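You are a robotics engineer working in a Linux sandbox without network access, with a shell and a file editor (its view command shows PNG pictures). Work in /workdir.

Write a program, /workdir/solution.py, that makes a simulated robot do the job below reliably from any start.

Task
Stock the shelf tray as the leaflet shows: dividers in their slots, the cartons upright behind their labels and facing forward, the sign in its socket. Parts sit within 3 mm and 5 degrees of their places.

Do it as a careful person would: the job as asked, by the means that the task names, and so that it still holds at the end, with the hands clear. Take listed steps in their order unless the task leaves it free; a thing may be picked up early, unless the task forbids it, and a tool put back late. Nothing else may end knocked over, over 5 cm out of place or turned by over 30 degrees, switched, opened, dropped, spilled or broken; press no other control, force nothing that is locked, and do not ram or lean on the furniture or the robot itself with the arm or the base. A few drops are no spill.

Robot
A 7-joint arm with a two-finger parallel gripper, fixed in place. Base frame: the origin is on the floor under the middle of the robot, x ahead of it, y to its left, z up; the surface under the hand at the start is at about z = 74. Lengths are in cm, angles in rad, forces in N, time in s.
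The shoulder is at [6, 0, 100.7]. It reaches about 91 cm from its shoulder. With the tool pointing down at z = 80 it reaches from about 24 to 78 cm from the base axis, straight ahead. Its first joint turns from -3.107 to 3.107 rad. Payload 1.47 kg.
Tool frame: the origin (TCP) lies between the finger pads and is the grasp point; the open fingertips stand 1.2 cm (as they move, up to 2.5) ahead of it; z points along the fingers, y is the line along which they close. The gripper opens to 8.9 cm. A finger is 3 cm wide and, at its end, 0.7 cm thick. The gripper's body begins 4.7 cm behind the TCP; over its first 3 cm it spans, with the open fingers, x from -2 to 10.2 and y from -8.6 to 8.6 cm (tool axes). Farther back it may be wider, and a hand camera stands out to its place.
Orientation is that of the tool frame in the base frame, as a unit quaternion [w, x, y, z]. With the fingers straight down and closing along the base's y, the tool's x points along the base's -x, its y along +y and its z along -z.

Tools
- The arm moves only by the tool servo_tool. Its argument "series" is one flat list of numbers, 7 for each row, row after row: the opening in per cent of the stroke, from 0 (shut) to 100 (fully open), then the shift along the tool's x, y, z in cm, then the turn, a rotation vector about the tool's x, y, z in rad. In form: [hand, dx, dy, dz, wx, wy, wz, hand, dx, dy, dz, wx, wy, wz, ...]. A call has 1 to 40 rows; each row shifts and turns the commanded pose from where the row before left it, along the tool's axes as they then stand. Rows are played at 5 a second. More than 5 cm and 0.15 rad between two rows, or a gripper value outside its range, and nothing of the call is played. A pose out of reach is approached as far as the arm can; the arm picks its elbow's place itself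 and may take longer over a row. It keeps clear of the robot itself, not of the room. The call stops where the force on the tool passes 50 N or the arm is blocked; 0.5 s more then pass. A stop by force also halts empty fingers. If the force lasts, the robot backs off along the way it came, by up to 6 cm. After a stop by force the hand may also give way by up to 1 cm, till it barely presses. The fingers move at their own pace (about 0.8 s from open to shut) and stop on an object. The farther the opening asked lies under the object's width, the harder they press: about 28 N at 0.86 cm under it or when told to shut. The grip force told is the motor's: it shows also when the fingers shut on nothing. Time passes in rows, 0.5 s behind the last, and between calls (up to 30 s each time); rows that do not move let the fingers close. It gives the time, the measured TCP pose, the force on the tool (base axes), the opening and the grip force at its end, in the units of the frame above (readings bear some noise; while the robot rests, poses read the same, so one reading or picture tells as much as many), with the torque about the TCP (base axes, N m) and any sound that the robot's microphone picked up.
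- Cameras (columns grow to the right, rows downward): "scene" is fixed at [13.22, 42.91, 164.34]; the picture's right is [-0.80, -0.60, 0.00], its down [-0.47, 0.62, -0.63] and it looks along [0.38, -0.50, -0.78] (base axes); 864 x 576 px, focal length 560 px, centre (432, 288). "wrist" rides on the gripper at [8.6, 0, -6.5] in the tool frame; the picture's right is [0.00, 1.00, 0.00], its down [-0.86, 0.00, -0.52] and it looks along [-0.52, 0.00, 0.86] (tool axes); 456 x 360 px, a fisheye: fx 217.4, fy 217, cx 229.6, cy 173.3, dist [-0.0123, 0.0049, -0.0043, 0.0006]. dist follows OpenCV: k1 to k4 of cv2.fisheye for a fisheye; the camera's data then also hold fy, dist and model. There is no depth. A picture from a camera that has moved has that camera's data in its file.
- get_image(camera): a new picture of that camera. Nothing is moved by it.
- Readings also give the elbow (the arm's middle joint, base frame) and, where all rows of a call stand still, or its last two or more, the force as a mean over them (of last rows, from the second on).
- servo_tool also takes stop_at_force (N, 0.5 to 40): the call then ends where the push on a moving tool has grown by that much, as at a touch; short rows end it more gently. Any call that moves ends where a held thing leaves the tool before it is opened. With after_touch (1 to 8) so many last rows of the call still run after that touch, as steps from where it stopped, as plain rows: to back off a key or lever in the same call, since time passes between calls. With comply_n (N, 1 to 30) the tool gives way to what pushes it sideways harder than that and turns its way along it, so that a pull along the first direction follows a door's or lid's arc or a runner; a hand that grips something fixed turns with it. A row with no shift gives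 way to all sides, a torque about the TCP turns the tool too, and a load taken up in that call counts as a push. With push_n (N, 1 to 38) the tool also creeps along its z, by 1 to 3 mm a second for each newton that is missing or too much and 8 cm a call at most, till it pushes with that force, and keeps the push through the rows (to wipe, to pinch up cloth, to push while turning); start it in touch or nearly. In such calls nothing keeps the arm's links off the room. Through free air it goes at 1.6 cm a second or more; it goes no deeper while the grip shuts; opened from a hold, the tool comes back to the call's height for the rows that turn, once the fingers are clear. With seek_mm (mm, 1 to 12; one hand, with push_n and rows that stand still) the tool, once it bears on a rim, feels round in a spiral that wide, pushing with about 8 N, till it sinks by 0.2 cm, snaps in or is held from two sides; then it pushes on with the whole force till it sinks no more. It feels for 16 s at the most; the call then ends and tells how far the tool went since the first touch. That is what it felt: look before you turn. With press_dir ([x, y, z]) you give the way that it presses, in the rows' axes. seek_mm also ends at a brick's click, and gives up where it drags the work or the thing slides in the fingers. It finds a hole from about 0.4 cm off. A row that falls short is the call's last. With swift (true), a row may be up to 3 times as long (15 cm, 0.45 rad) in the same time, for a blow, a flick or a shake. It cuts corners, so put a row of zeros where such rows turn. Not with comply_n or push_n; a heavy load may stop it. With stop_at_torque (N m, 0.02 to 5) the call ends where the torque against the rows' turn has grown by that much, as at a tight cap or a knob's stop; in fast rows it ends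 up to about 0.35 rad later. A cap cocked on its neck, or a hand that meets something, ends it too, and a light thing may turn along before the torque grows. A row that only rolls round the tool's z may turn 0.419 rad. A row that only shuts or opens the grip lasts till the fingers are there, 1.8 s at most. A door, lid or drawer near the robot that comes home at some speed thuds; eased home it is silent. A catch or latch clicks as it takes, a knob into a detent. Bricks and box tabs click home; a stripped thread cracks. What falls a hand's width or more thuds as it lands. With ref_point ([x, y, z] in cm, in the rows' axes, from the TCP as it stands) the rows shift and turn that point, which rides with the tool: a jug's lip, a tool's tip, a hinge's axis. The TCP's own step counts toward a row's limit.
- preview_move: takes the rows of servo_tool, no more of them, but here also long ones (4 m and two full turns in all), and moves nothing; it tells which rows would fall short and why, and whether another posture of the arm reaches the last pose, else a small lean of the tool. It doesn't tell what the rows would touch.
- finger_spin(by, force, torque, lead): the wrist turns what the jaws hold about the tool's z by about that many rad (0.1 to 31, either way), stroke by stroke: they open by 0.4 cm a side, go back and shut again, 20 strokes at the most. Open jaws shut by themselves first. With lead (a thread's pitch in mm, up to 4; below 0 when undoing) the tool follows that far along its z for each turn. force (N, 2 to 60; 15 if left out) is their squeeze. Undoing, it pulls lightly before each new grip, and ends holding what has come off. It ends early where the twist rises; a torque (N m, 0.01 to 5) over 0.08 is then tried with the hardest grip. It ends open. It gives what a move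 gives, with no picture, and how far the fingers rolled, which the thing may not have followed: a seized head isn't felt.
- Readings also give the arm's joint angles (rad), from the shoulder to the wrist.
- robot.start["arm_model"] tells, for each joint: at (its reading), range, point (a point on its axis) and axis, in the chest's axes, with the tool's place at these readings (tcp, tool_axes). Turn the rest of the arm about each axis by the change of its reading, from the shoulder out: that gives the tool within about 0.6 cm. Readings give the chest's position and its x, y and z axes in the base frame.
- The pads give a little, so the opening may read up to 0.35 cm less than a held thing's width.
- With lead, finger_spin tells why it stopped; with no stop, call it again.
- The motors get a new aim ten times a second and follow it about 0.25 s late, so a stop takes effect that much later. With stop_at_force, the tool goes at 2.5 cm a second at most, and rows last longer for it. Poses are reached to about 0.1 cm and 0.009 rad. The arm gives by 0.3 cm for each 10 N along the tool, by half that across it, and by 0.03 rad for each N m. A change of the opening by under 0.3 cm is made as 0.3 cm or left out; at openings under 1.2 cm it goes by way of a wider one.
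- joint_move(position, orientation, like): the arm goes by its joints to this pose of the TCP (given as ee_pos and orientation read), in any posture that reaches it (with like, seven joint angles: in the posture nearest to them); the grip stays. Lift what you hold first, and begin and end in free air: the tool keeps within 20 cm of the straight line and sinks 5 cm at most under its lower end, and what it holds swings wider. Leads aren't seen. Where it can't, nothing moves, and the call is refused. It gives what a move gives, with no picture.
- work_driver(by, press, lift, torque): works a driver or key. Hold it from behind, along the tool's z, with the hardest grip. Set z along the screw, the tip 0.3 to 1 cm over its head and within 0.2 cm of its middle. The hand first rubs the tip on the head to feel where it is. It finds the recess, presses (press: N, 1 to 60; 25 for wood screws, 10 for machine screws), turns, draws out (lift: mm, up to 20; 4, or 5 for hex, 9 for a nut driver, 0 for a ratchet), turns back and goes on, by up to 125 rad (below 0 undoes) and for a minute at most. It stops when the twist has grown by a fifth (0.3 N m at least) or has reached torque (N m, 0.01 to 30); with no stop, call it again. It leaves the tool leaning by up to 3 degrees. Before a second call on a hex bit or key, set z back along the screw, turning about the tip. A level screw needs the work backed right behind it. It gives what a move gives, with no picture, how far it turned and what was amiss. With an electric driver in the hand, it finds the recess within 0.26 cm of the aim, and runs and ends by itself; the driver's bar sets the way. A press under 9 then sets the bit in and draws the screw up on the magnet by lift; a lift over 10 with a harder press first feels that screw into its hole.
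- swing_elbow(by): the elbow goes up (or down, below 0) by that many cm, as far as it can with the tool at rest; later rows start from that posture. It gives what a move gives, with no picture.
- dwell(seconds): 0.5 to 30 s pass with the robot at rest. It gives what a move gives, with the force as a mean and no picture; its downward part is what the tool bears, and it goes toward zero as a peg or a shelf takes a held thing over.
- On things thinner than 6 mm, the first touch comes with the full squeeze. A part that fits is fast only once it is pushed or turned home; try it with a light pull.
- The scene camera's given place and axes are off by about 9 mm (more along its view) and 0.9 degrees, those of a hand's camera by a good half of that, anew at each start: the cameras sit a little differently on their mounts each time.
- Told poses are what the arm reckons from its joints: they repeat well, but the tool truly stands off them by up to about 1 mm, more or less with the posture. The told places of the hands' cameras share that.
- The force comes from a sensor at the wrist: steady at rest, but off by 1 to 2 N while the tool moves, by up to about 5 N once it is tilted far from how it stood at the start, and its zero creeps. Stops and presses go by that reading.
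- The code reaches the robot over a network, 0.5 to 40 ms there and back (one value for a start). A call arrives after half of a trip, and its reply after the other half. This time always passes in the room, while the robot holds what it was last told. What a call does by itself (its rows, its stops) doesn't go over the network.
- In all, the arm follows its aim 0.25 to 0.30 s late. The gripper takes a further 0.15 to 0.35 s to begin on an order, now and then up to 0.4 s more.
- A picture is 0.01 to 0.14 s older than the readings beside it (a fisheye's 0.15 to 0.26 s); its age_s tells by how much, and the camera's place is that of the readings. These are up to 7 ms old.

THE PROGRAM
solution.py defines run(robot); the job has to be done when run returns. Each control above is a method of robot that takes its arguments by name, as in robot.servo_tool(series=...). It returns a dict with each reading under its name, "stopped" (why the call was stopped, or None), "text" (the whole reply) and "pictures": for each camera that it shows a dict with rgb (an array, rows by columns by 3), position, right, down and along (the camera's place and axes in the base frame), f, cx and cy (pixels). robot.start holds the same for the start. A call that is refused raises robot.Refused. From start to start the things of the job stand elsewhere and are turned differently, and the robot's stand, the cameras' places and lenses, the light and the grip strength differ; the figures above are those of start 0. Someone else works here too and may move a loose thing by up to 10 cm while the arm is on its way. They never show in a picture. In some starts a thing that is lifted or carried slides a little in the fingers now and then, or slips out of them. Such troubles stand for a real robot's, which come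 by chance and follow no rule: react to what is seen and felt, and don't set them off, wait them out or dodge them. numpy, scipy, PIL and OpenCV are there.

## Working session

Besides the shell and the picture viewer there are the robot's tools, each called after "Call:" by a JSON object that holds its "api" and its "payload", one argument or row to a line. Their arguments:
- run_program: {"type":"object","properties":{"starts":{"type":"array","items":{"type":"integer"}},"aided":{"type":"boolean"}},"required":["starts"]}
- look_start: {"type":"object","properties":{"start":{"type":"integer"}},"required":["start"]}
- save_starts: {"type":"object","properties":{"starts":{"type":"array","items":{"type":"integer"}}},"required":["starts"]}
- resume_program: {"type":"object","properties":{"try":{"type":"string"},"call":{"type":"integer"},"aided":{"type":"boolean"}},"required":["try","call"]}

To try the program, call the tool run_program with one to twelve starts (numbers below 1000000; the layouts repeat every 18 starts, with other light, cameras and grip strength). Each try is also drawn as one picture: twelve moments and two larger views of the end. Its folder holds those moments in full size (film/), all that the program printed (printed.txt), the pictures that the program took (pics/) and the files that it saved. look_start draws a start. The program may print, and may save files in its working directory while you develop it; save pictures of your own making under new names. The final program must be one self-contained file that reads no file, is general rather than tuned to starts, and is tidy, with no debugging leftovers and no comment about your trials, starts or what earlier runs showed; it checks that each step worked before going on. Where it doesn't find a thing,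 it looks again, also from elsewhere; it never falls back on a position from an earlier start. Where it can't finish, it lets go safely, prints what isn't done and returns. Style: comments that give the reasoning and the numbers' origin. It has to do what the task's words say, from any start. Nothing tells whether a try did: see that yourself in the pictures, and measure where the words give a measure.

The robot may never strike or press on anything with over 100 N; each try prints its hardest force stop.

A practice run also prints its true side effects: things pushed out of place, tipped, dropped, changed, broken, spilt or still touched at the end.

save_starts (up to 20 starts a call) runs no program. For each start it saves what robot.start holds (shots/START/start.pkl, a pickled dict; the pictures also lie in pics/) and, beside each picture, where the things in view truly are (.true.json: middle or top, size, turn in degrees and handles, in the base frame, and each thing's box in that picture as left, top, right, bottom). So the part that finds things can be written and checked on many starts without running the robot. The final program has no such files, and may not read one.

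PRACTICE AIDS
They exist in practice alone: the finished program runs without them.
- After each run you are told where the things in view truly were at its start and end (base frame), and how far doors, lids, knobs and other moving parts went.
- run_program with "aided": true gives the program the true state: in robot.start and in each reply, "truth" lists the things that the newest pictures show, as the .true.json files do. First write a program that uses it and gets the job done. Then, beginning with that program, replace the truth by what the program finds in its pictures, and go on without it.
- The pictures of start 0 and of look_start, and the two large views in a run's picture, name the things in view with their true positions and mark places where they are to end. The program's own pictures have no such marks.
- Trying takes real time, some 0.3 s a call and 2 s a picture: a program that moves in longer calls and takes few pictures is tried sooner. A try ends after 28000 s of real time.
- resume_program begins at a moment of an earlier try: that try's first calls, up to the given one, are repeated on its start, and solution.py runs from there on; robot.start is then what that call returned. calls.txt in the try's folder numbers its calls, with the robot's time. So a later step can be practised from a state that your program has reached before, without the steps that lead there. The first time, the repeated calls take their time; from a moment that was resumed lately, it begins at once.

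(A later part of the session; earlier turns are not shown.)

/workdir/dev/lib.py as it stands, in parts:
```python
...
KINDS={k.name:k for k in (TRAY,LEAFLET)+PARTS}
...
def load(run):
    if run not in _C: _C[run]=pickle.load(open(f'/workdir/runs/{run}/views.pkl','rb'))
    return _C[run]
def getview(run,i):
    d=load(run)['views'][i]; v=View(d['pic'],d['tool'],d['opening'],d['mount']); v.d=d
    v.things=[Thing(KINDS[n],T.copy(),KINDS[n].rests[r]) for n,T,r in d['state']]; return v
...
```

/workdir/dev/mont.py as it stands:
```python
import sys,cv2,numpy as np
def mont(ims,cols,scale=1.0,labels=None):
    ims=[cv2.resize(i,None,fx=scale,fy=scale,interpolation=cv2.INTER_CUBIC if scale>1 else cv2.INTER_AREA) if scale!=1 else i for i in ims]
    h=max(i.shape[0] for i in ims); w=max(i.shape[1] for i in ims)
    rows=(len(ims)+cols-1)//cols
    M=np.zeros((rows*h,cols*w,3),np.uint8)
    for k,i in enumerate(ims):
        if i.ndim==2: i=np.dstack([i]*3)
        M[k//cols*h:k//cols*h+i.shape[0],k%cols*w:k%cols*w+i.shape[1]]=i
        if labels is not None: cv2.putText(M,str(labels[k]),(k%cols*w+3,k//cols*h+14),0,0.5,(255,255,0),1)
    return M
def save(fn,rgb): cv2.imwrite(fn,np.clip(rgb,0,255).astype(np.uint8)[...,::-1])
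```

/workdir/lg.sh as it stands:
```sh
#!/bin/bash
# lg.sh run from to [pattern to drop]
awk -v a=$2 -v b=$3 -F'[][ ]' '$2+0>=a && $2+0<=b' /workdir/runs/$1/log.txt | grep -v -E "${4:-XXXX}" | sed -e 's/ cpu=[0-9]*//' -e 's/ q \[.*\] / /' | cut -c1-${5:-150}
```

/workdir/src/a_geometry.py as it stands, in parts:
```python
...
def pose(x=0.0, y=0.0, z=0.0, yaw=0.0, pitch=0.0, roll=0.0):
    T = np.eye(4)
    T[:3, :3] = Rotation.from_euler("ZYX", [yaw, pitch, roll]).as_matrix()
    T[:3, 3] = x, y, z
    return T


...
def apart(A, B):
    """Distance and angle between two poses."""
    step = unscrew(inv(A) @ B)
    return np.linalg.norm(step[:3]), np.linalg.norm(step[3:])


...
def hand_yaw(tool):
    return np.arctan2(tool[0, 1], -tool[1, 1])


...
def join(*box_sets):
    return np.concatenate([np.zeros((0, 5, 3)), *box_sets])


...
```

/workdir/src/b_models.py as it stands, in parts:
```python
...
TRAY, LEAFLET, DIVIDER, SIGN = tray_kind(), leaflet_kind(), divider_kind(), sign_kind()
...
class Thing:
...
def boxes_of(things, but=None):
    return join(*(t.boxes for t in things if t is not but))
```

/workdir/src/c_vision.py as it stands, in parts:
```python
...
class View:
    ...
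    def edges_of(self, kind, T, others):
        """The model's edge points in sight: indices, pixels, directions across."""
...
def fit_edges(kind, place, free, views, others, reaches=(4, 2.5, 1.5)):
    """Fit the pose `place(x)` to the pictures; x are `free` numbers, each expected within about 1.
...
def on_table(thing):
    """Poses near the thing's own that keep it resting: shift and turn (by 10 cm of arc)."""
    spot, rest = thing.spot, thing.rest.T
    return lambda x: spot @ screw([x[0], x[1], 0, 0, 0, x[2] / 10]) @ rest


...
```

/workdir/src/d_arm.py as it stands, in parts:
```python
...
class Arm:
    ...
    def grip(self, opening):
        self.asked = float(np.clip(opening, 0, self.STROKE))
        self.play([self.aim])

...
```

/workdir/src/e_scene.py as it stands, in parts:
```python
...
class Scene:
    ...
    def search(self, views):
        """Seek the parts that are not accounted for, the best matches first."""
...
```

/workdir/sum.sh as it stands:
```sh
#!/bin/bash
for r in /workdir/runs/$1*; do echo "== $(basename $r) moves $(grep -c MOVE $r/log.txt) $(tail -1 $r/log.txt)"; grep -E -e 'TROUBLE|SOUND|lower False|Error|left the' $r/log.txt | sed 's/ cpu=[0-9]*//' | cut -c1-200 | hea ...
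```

View /workdir/pics/a.png

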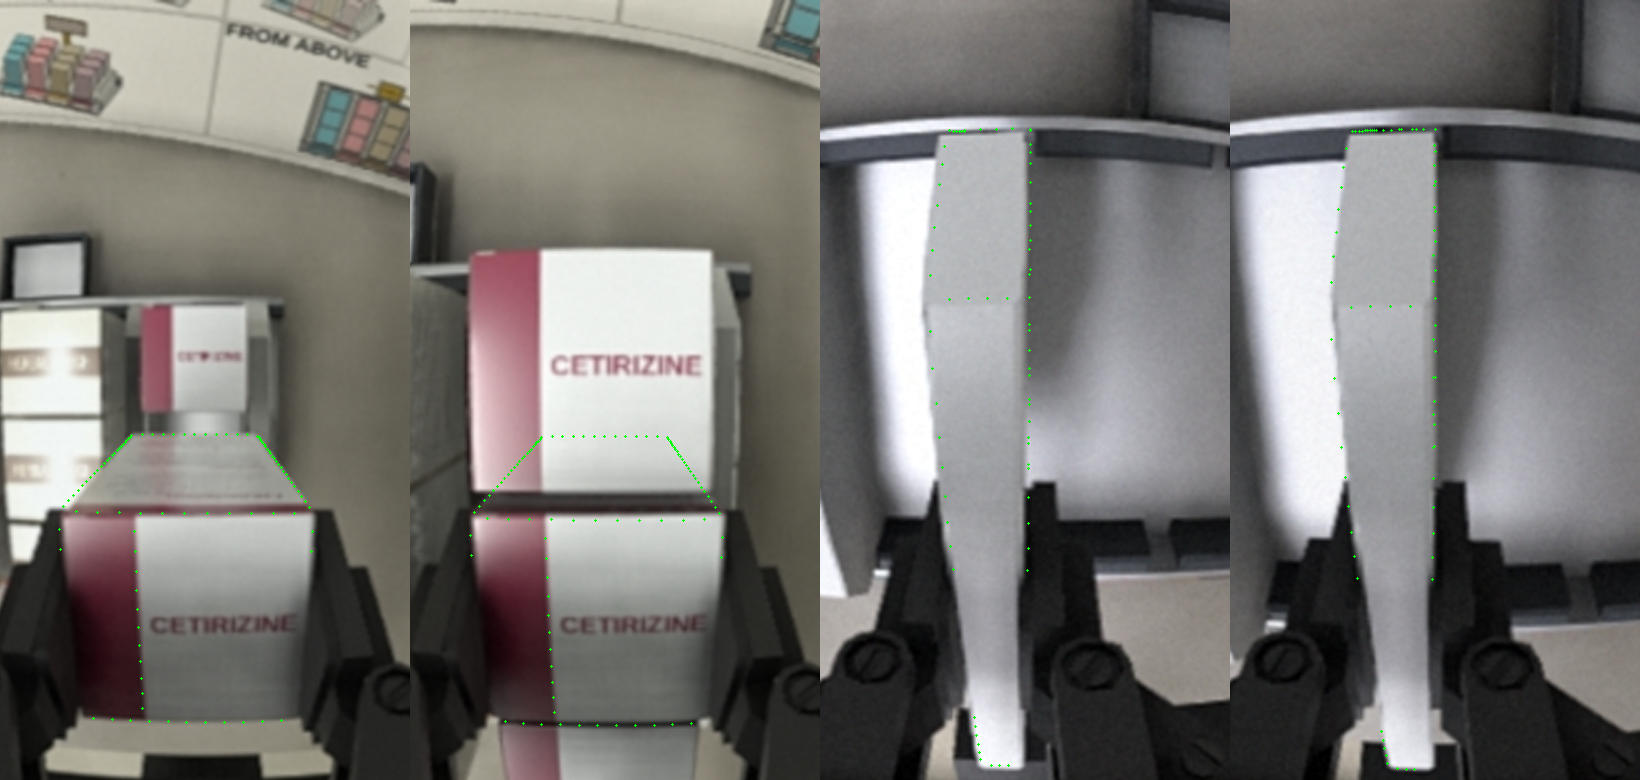

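```bash
cd /workdir; cat > dev/t6.py <<'E'
from lib import *
import re
allr=[]
for run in ['008_start0','009_start1','009_start3','009_start5','010_start4','010_start6','010_start8','010_start9','010_start10']:
    R=[]; vi=None
    for l in open(f'/workdir/runs/{run}/log.txt'):
        m=re.search(r' view (\d+)',l)
        if m: vi=int(m.group(1))
        m=re.search(r'score (\w+) .*\(([-\d.]+),([-\d.]+),([\d.]+) y.*err\[(.*)\]',l)
        if m:
            e=np.array(m.group(5).split(),float); T=load(run)['views'][vi]['tool']
            if abs(e[:2]).max()<.35 and np.hypot(float(m.group(2))-T[0,3],float(m.group(3))-T[1,3])<4.5: R.append((e[0],e[1],hand_yaw(T),float(m.group(4))>74.3,m.group(1)=='divid',np.arctan2(T[1,3],T[0,3]-6)))
    R=np.array(R); c,s=np.cos(R[:,2]),np.sin(R[:,2]); o=np.ones(len(R)); z=0*o
    A=np.r_[np.c_[o,z,c,-s,-np.sin(R[:,5])],np.c_[z,o,s,c,np.cos(R[:,5])-.8]]; A=A[:,:4]; b=np.r_[R[:,0],R[:,1]]
    x=np.linalg.lstsq(A,b,rcond=None)[0]; res=(b-A@x).reshape(2,-1)
    tr=load(run)['views'][20]['state'][0][1]
    print(run,len(R),'world',x[:2],'tool',x[2:],'res',res.std(1),'intray err',R[R[:,3]>0,:2].mean(0),'tray est',tr[:2,3])
E
python dev/t6.py
```

```text
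008_start0 48 world [0.09 0.08] tool [-0.02  0.  ] res [0.04 0.04] intray err [0.08 0.08] tray est [ 56.09 -10.02]
009_start1 34 world [-0.16  0.02] tool [-0.02  0.  ] res [0.05 0.04] intray err [-0.16  0.01] tray est [50.87 10.  ]
009_start3 29 world [ 0.04 -0.1 ] tool [0.01 0.01] res [0.04 0.04] intray err [ 0.05 -0.08] tray est [51.02  9.87]
009_start5 21 world [ 0.13 -0.05] tool [-0.04 -0.01] res [0.04 0.04] intray err [ 0.1  -0.06] tray est [51.14 -5.06]
010_start4 33 world [-0.06  0.1 ] tool [-0.02 -0.01] res [0.05 0.04] intray err [-0.06  0.1 ] tray est [50.91  0.06]
010_start6 32 world [-0.15 -0.03] tool [-0.04 -0.02] res [0.04 0.04] intray err [-0.17 -0.05] tray est [50.82 -0.06]
010_start8 32 world [0.05 0.15] tool [-0.02 -0.01] res [0.04 0.03] intray err [0.05 0.13] tray est [51.01 10.09]
010_start9 39 world [-0.07 -0.12] tool [-0.05 -0.03] res [0.03 0.04] intray err [-0.1  -0.15] tray est [55.93  4.85]
010_start10 34 world [ 0.11 -0.05] tool [-0.04  0.01] res [0.04 0.04] intray err [ 0.09 -0.04] tray est [51.09  9.94]
```

```bash
cd /workdir
cat > dev/t6.py <<'E'
from lib import *
R=[]
for run in ['009_start1','010_start4','010_start6','010_start8','010_start9']:
    for i,d in enumerate(load(run)['views']):
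        if 'held' not in d: continue
        v=getview(run,i); tray=v.things[0]; n,h=d['held']; H=Thing(KINDS[n],v.tool@h)
        if np.linalg.norm(H.T[:2,3]-tray.xy)>16: continue
        o=join(boxes_of(v.things,tray),H.boxes); n=len(v.edges_of(TRAY,tray.T,o)[0])
        if n<60: continue
        T,s=fit_edges(TRAY,on_table(tray),3,[v],o)
        T2,s2=fit_edges(TRAY,on_table(Thing(TRAY,pose(.8,-.9,0)@tray.T@pose(yaw=.05))),3,[v],o)
        R.append((n,s,apart(T,tray.T)[0],s2,apart(T2,pose(.8,-.9,0)@tray.T)[0]))
R=np.array(R)
for lo,hi in ((60,150),(150,250),(250,999)):
    r=R[(R[:,0]>=lo)&(R[:,0]<hi)]; print(lo,len(r),'share',np.percentile(r[:,1],[0,5,50]),'shift',np.percentile(r[:,2],[50,95,100]),'moved share',np.percentile(r[:,3],[50,95,100]),'shift',np.percentile(r[:,4],[5,50]))
E
python dev/t6.py
```

```text
60 44 share [0.27 0.75 0.89] shift [0.05 0.19 5.87] moved share [0.45 0.54 0.66] shift [0.08 0.33]
150 59 share [0.64 0.75 0.87] shift [0.04 0.17 0.41] moved share [0.47 0.58 0.69] shift [0.08 0.33]
250 36 share [0.71 0.74 0.89] shift [0.03 0.08 0.09] moved share [0.38 0.52 0.53] shift [0.09 0.27]
```

```bash
cd /workdir && ls && wc -l src/*.py && cat build.sh
```

```text
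__pycache__
build.sh
dev
lg.sh
pics
runs
shots
solution.py
src
start0
sum.sh
truth_all.txt
  164 src/a_geometry.py
  217 src/b_models.py
  307 src/c_vision.py
  170 src/d_arm.py
  169 src/e_scene.py
  111 src/f_plan.py
  168 src/g_job.py
 1306 total
#!/bin/bash
# ./build.sh [extra dev files...]  -> solution.py
cd /workdir; cat src/[a-y]_*.py "$@" > solution.py; python -m py_compile solution.py
```

```bash
cd /workdir && cat src/a_geometry.py src/b_models.py
```

```text
"""Stock the shelf tray: dividers, then the four rows of cartons, then the sign.

All seeing is done with the hand camera. Every thing is modelled as a few boxes
with known edges and paint. Paint templates find the things, edge fits give
their poses, and the same boxes are used to keep the hand clear of them.
Lengths are in cm, angles in rad, forces in N; poses are 4x4 matrices.
"""
import functools
import itertools
from collections import namedtuple

import cv2
import numpy as np
from scipy.ndimage import gaussian_filter1d, maximum_filter
from scipy.optimize import least_squares
from scipy.spatial import ConvexHull
from scipy.spatial.transform import Rotation

TABLE = 74.0  # height of the work surface, from the robot's description
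DEG = np.pi / 180
inv = np.linalg.inv


# ---------------------------------------------------------------- geometry

def pose(x=0.0, y=0.0, z=0.0, yaw=0.0, pitch=0.0, roll=0.0):
    T = np.eye(4)
    T[:3, :3] = Rotation.from_euler("ZYX", [yaw, pitch, roll]).as_matrix()
    T[:3, 3] = x, y, z
    return T


def screw(step):
    """The pose for a shift (first three numbers) and a rotation vector."""
    T = np.eye(4)
    T[:3, :3] = cv2.Rodrigues(np.array(step[3:], float))[0]
    T[:3, 3] = step[:3]
    return T


def unscrew(T):
    return np.r_[T[:3, 3], Rotation.from_matrix(T[:3, :3]).as_rotvec()]


def apply(T, points):
    return np.asarray(points, float) @ T[:3, :3].T + T[:3, 3]


def raised(T, height):
    return pose(z=height) @ T


def heading(T):
    return np.arctan2(T[1, 0], T[0, 0])


def wrap(angle):
    return (angle + np.pi) % (2 * np.pi) - np.pi


def apart(A, B):
    """Distance and angle between two poses."""
    step = unscrew(inv(A) @ B)
    return np.linalg.norm(step[:3]), np.linalg.norm(step[3:])


def hand_pose(x, y, z, yaw, tilt=0.0):
    """Fingers down, camera toward `yaw`; a tilt swings the fingers to the camera's side."""
    return pose(x, y, z, yaw, roll=np.pi) @ pose(pitch=tilt)


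def hand_yaw(tool):
    return np.arctan2(tool[0, 1], -tool[1, 1])


def lean(tool):
    """The fingers' angle from straight down."""
    return np.arccos(np.clip(-tool[2, 2], -1, 1))


def glide(A, B, step, sweep=0.0, ease=True):
    """Poses from A to B, `step` cm and 0.13 rad apart at most.

    `sweep` is the part of the turn that is made about the vertical, so that the
    wrist can be sent the long way round. Easing keeps corners from being cut.
    """
    rest = unscrew(inv(A) @ pose(yaw=-sweep) @ B)[3:]
    way = B[:3, 3] - A[:3, 3]
    rows = max(np.linalg.norm(way) / step, (abs(sweep) + np.linalg.norm(rest)) / 0.13)
    shares = np.linspace(0, 1, int(rows * (np.pi / 2 if ease else 1)) + 2)[1:]
    poses = []
    for s in (1 - np.cos(np.pi * shares)) / 2 if ease else shares:
        T = pose(yaw=s * sweep) @ A @ screw([0, 0, 0, *(s * rest)])
        T[:3, 3] = A[:3, 3] + s * way
        poses.append(T)
    return poses


def box(x0, x1, y0, y1, z0, z1):
    """A set of one box. Its five rows: middle, three axes, half sizes."""
    lo, hi = np.array([x0, y0, z0], float), np.array([x1, y1, z1], float)
    return np.vstack([(lo + hi) / 2, np.eye(3), abs(hi - lo) / 2])[None]


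def join(*box_sets):
    return np.concatenate([np.zeros((0, 5, 3)), *box_sets])


def carry_boxes(T, boxes):
    out = boxes.copy()
    out[:, :4] = boxes[:, :4] @ T[:3, :3].T
    out[:, 0] += T[:3, 3]
    return out


def rod(a, b, radius):
    """A box round the line from a to b."""
    way = b - a
    T = pose(*a, np.arctan2(way[1], way[0]), -np.arctan2(way[2], np.hypot(*way[:2])))
    return carry_boxes(T, box(-radius, np.linalg.norm(way) + radius, *(-radius, radius) * 2))


def swept(boxes, poses):
    return join(*(carry_boxes(T, boxes) for T in poses))


def corners(boxes):
    signs = np.array(list(itertools.product((-1, 1), repeat=3)))
    return boxes[:, None, 0] + (signs * boxes[:, None, 4]) @ boxes[:, 1:4]


def gap(A, B, enough=3.0):
    """Least gap between two sets of boxes (below 0: overlap), up to `enough`.

    By separating axes, which never overrates a gap.
    """
    reach_a, reach_b = (np.einsum("nij,ni->nj", abs(S[:, 1:4]), S[:, 4]) for S in (A, B))
    loose = abs(A[:, None, 0] - B[None, :, 0]) - reach_a[:, None] - reach_b[None]
    i, j = np.nonzero(loose.max(2) < enough)
    if len(i) == 0:
        return enough
    a, b = A[i], B[j]
    cross = np.cross(a[:, 1:4, None], b[:, None, 1:4]).reshape(-1, 9, 3)
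    cross /= np.maximum(np.linalg.norm(cross, axis=2, keepdims=True), 1e-6)
    axes = np.concatenate([a[:, 1:4], b[:, 1:4], cross], 1)
    gaps = abs(axes @ (a[:, 0] - b[:, 0])[..., None])
    for s in (a, b):
        gaps -= abs(axes @ s[:, 1:4].transpose(0, 2, 1)) @ s[:, 4, :, None]
    gaps[np.linalg.norm(axes, axis=2) < 0.5] = -np.inf
    return min(enough, gaps.max(1).min())


def screened(points, eye, boxes, grow):
    """Which points do the boxes, grown by so much, hide from the eye?"""
    if len(boxes) == 0 or len(points) == 0:
        return np.zeros(len(points), bool)
    axes, half = boxes[:, 1:4].transpose(0, 2, 1), boxes[:, None, 4] + grow
    start = (points[None] - boxes[:, None, 0]) @ axes
    way = (eye - points)[None] @ axes + 1e-9
    t0, t1 = (-half - start) / way, (half - start) / way
    enter, leave = np.minimum(t0, t1).max(2), np.maximum(t0, t1).min(2)
    return (np.maximum(enter, 0) < np.minimum(leave, 1)).any(0)


# ------------------------------------------------------------------ models
# Sizes were measured by fitting edges in close pictures. In a thing's own frame
# z is up from its underside, x points to its back and y to the customer's left.

# Paints as RGB ratios to the table's colour, which takes out light and colour cast.
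BARE, WHITE, CREAM = (1.0, 1.0, 1.0), (1.55, 1.62, 1.78), (1.6, 1.66, 1.68)
TEAL, PINK, MAROON = (0.65, 1.35, 1.62), (1.6, 1.1, 1.25), (1.0, 0.5, 0.68)
BROWN, YELLOW, DARK = (0.9, 0.78, 0.68), (1.4, 1.25, 0.45), (0.4, 0.45, 0.52)


def outline(*points):
    return [(points[i - 1], points[i]) for i in range(len(points))]


def box_edges(boxes):
    return [(c[i], c[j]) for c in corners(boxes)
            for i in range(8) for j in range(i) if i ^ j in (1, 2, 4)]


class Rest:
    """One way to lie on the table, with the paint that then faces up.

    `T` is the thing's pose over its spot on the table. `paint` lists rectangles
    (x0, x1, y0, y1, colour) in the level plane at `height`, later ones on top.
    """

    def __init__(self, T, height, paint, turn=2 * np.pi):
        self.T, self.height, self.paint, self.turn = T, height, paint, turn
        spans = np.array([p[:4] for p in paint])
        self.radius = np.hypot(abs(spans[:, :2]).max(), abs(spans[:, 2:]).max()) + 1

    def template(self, x, y):
        """Colour and weight at these points. A rim of table counts half."""
        colour = np.ones(x.shape + (3,), np.float32)
        weight = np.zeros(x.shape, np.float32)
        for grow, share in ((0.8, 0.5), (0.0, 1.0)):
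            for x0, x1, y0, y1, paint in self.paint:
                inside = (x > x0 - grow) & (x < x1 + grow) & (y > y0 - grow) & (y < y1 + grow)
                weight[inside] = share
                if not grow:
                    colour[inside] = paint
        return colour, weight


class Kind:
    """The model of one kind of thing; `rests[0]` is its upright stand.

    `pinches` lists where to take it: (frame between the pads, closing along its y;
    the thing's width there; a cost for how much worse than the best place it is).
    """

    def __init__(self, name, count, boxes, edges, rests=(), pinches=()):
        self.name, self.count, self.boxes = name, count, boxes
        self.rests, self.pinches = rests, pinches
        self.size = np.ptp(corners(boxes).reshape(-1, 3), axis=0)
        points, ways, lines = [], [], []
        for line, (a, b) in enumerate(np.array(edges, float)):
            length = np.linalg.norm(b - a)
            n = int(np.clip(length / 0.4, 4, 24))
            margin = min(0.15, length / 4)  # corners are rounded off by blur
            along = margin + (np.arange(n) + 0.5) / n * (length - 2 * margin)
            points += [a + (b - a) * s / length for s in along]
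            ways += [(b - a) / length] * n
            lines += [line] * n
        self.points, self.ways, self.lines = np.array(points), np.array(ways), np.array(lines)


def carton_kind(name, width, height, colour, card, field):
    """`field`: the coloured part of the lid, in half widths."""
    w = width / 2
    boxes = box(-w, w, -w, w, 0, height)
    x0, x1, y0, y1 = w * np.array(field)
    lid = outline((x0, y0, height), (x0, y1, height), (x1, y1, height), (x1, y0, height))
    borders = [(a, b) for a, b in lid if abs(np.add(a, b)[:2]).max() < 1.9 * w]
    upright = Rest(pose(), height, [(-w, w, -w, w, card), (x0, x1, y0, y1, colour)])
    pinches = [(pose(z=height - depth, yaw=yaw), width, cost)
               for depth, cost in ((1.7, 0), (1.0, 1.0)) for yaw in (0, np.pi / 2)]
    return Kind(name, 3, boxes, box_edges(boxes) + borders, [upright], pinches)


def divider_kind():
    """A plate of 16.4 x 1.2 x 6 with 2 cm cut off both upper corners."""
    cut = box(-1.414, 1.414, -0.6, 0.6, -1.414, 1.414)
    boxes = join(box(-8.2, 8.2, -0.6, 0.6, 0, 4), box(-6.2, 6.2, -0.6, 0.6, 0, 6),
                 *(carry_boxes(pose(x, 0, 4, pitch=np.pi / 4), cut) for x in (-6.2, 6.2)))
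    shape = [(-8.2, 0), (8.2, 0), (8.2, 4), (6.2, 6), (-6.2, 6), (-8.2, 4)]
    edges = [((x, -0.6, z), (x, 0.6, z)) for x, z in shape]
    for y in (-0.6, 0.6):
        edges += outline(*((x, y, z) for x, z in shape))
    upright = Rest(pose(), 6, [(-7.2, 7.2, -0.6, 0.6, WHITE)], np.pi)
    pinches = [(pose(x, 0, 6 - depth), 1.2, cost + 0.3 * abs(x))
               for depth, cost in ((1.7, 0), (1.0, 0.6), (0.4, 2.0)) for x in (0, -2, 2, -4, 4)]
    return Kind("divider", 5, boxes, edges, [upright], pinches)


def sign_kind():
    """Foot, post and plate; it is printed alike on both sides."""
    boxes = join(box(-1.8, 1.8, -2.4, 2.4, 0, 2), box(-0.4, 0.4, -0.8, 0.8, 2, 12.1),
                 box(-0.2, 0.2, -5, 5, 12.1, 16.5))
    upright = Rest(pose(), 16.5, [(-0.25, 0.25, -5, 5, YELLOW)], np.pi)
    return Kind("sign", 1, boxes, box_edges(boxes), [upright], [(pose(z=14.6, yaw=np.pi / 2), 0.4, 0)])


FLOOR = 0.6                            # top of the tray's floor
SLOTS = (12.8, 6.4, 0.0, -6.4, -12.8)  # y of the five slots, each 1.28 wide
ROWS = (9.6, 3.2, -3.2, -9.6)          # y of the rows between them
SOCKET = 10.85                         # x of the socket's middle; it is 3.68 x 4.86


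def tray_kind():
    boxes, edges, paint = [box(-8.3, 8.3, -14.6, 14.6, 0, FLOOR)], [], []
    cuts = [14.6, *(y + side for y in SLOTS for side in (0.64, -0.64)), -14.6]
    for s in (-1, 1):  # front and back wall, with the dark blocks that form the slots
        boxes.append(box(s * 8.32, s * 8.67, -14.6, 14.6, 0, 3.16))
        for y1, y0 in zip(cuts[::2], cuts[1::2]):
            boxes.append(box(s * 7.5, s * 8.32, y0, y1, FLOOR, 3.0))
            paint.append((s * 7.9 - 0.5, s * 7.9 + 0.5, y0, y1, DARK))
            edges += outline((s * 7.5, y0, FLOOR), (s * 7.5, y1, FLOOR),
                             (s * 7.5, y1, 3.0), (s * 7.5, y0, 3.0))
            edges += [((s * 8.32, y, FLOOR), (s * 8.32, y, 3.0)) for y in (y0, y1)]
            edges.append(((s * 8.32, y0 + 0.2, 3.16), (s * 8.32, y1 - 0.2, 3.16)))
    ramp = pose(-10.95, 0, 1.09, pitch=-42 * DEG)  # carries the labels, 3.09 high
    boxes.append(carry_boxes(ramp, box(-0.3, 3.09, -14.6, 14.6, -0.7, 0)))
    for y, colour in zip(ROWS, (TEAL, PINK, YELLOW, MAROON)):
        label = [(0, y - 2.91, 0), (0, y + 2.91, 0), (3.09, y + 2.91, 0), (3.09, y - 2.91, 0)]
        edges += outline(*apply(ramp, label))
        edges.append(apply(ramp, [(1.45, y - 2.6, 0), (1.45, y + 2.6, 0)]))
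        paint += [(-9.9, -8.7, y - 2.9, y + 2.9, colour), (-10.8, -9.9, y - 2.7, y + 2.7, WHITE)]
    x0, x1, y = SOCKET - 1.84, SOCKET + 1.84, 2.43
    boxes += [box(x0 - 0.3, x0, -y, y, 0, 2.2), box(x1, x1 + 0.3, -y, y, 0, 2.2),
              box(x0 - 0.3, x1 + 0.3, y, y + 0.3, 0, 2.2), box(x0 - 0.3, x1 + 0.3, -y, -y - 0.3, 0, 2.2)]
    for rim, z in ((0, FLOOR), (0.3, 2.38)):
        edges += outline((x0 - rim, -y - rim, z), (x1 + rim, -y - rim, z),
                         (x1 + rim, y + rim, z), (x0 - rim, y + rim, z))[:3 if rim else 4]
    return Kind("tray", 1, join(*boxes), edges, [Rest(pose(), 2.8, paint)])


BOARD = pose(z=0.5, pitch=30 * DEG)  # the leaflet's face, 42 x 30, leans back from its foot


def leaflet_kind():
    """Only an obstacle: the board and the sheet that it stands on."""
    boxes = join(carry_boxes(BOARD, box(0, 0.5, -21, 21, 0, 30)), box(0.5, 19.5, -21, 21, 0, 0.5))
    edges = outline(*apply(BOARD, [(0, -21, 0), (0, 21, 0), (0, 21, 30), (0, -21, 30)]))
    return Kind("leaflet", 1, boxes, edges, [Rest(pose(), 0, [(0, 19.5, -21, 21, CREAM)])])


TRAY, LEAFLET, DIVIDER, SIGN = tray_kind(), leaflet_kind(), divider_kind(), sign_kind()
CARTONS = (  # in the order of the labels and of the leaflet's steps
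    carton_kind("multivitamin carton", 4.5, 11.0, TEAL, WHITE, (-0.23, 1, -1, 1)),
    carton_kind("ascorbic acid carton", 4.4, 11.4, PINK, WHITE, (-0.23, 1, -1, 1)),
    carton_kind("cough syrup carton", 4.7, 10.7, BROWN, CREAM, (-0.31, 0.31, -1, 1)),
    carton_kind("allergy syrup carton", 4.6, 10.7, MAROON, WHITE, (-1, 1, 0.39, 1)))
COUGH = CARTONS[2]
PARTS = (DIVIDER, *CARTONS, SIGN)


def places(kind):
    """Where the leaflet wants the parts of a kind, in the tray's frame."""
    if kind is DIVIDER:
        return [pose(0, y, FLOOR) for y in SLOTS]
    if kind is SIGN:
        return [pose(SOCKET, 0, FLOOR)]
    # A row is 15 long and holds three; the widest cartons keep 0.22 off its ends. The ends
    # come first: they can be taken by any faces, the middle one only by its sides.
    end = min(5.0, 7.5 - kind.size[0] / 2 - 0.22)
    return [pose(x, ROWS[CARTONS.index(kind)], FLOOR) for x in (end, -end, 0)]


def alike(kind, T):
    """The poses that look the same as T."""
    return [T] if kind in CARTONS else [T, T @ pose(yaw=np.pi)]


def fingertip(opening):
    """How far the tips stand ahead of the TCP: they swing on 5.5 cm links."""
    return np.sqrt(5.5 ** 2 - (opening / 2 - 0.9) ** 2) - 3.0


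def hand_boxes(opening, camera=True):
    """Fingers, linkage, body, wrist and camera in the tool frame."""
    tip, half = fingertip(opening), opening / 2
    steps = ((0, 1.8, 0.7), (1.8, 3.9, 1.2), (3.9, 5.0, 1.8), (5.0, 5.8, 2.5),
             (5.8, 6.8, 3.3), (6.8, 12, 4.3))  # (from, to) behind the tip, thickness
    boxes = [box(-1.5, 1.5, s * half, s * (half + thick), tip - far, tip - near)
             for near, far, thick in steps for s in (-1, 1)]
    boxes += [box(-2, 2, -5, 5, -7.7, -4.7), box(-3.5, 3.5, -5, 5, -11, -7.7),
              box(-5, 5, -5, 5, -25, -11)]
    if camera:
        boxes += [box(6.3, 10.2, -2, 2, -9.5, -4.7), box(2, 9, -1, 1, -14, -8)]
    return join(*boxes)


class Thing:
    def __init__(self, kind, T, rest=None):
        self.kind, self.T, self.rest = kind, T, rest or kind.rests[0]
        self.faced = False  # whether its front has been told from its back
        self.home = None    # its place in the tray, once it has been put there

    @property
    def boxes(self):
        return carry_boxes(self.T, self.kind.boxes)

    @property
    def spot(self):
        """The level frame on the table over which it rests."""
        return self.T @ inv(self.rest.T)

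    @property
    def xy(self):
        return self.spot[:2, 3]


def boxes_of(things, but=None):
    return join(*(t.boxes for t in things if t is not but))
```

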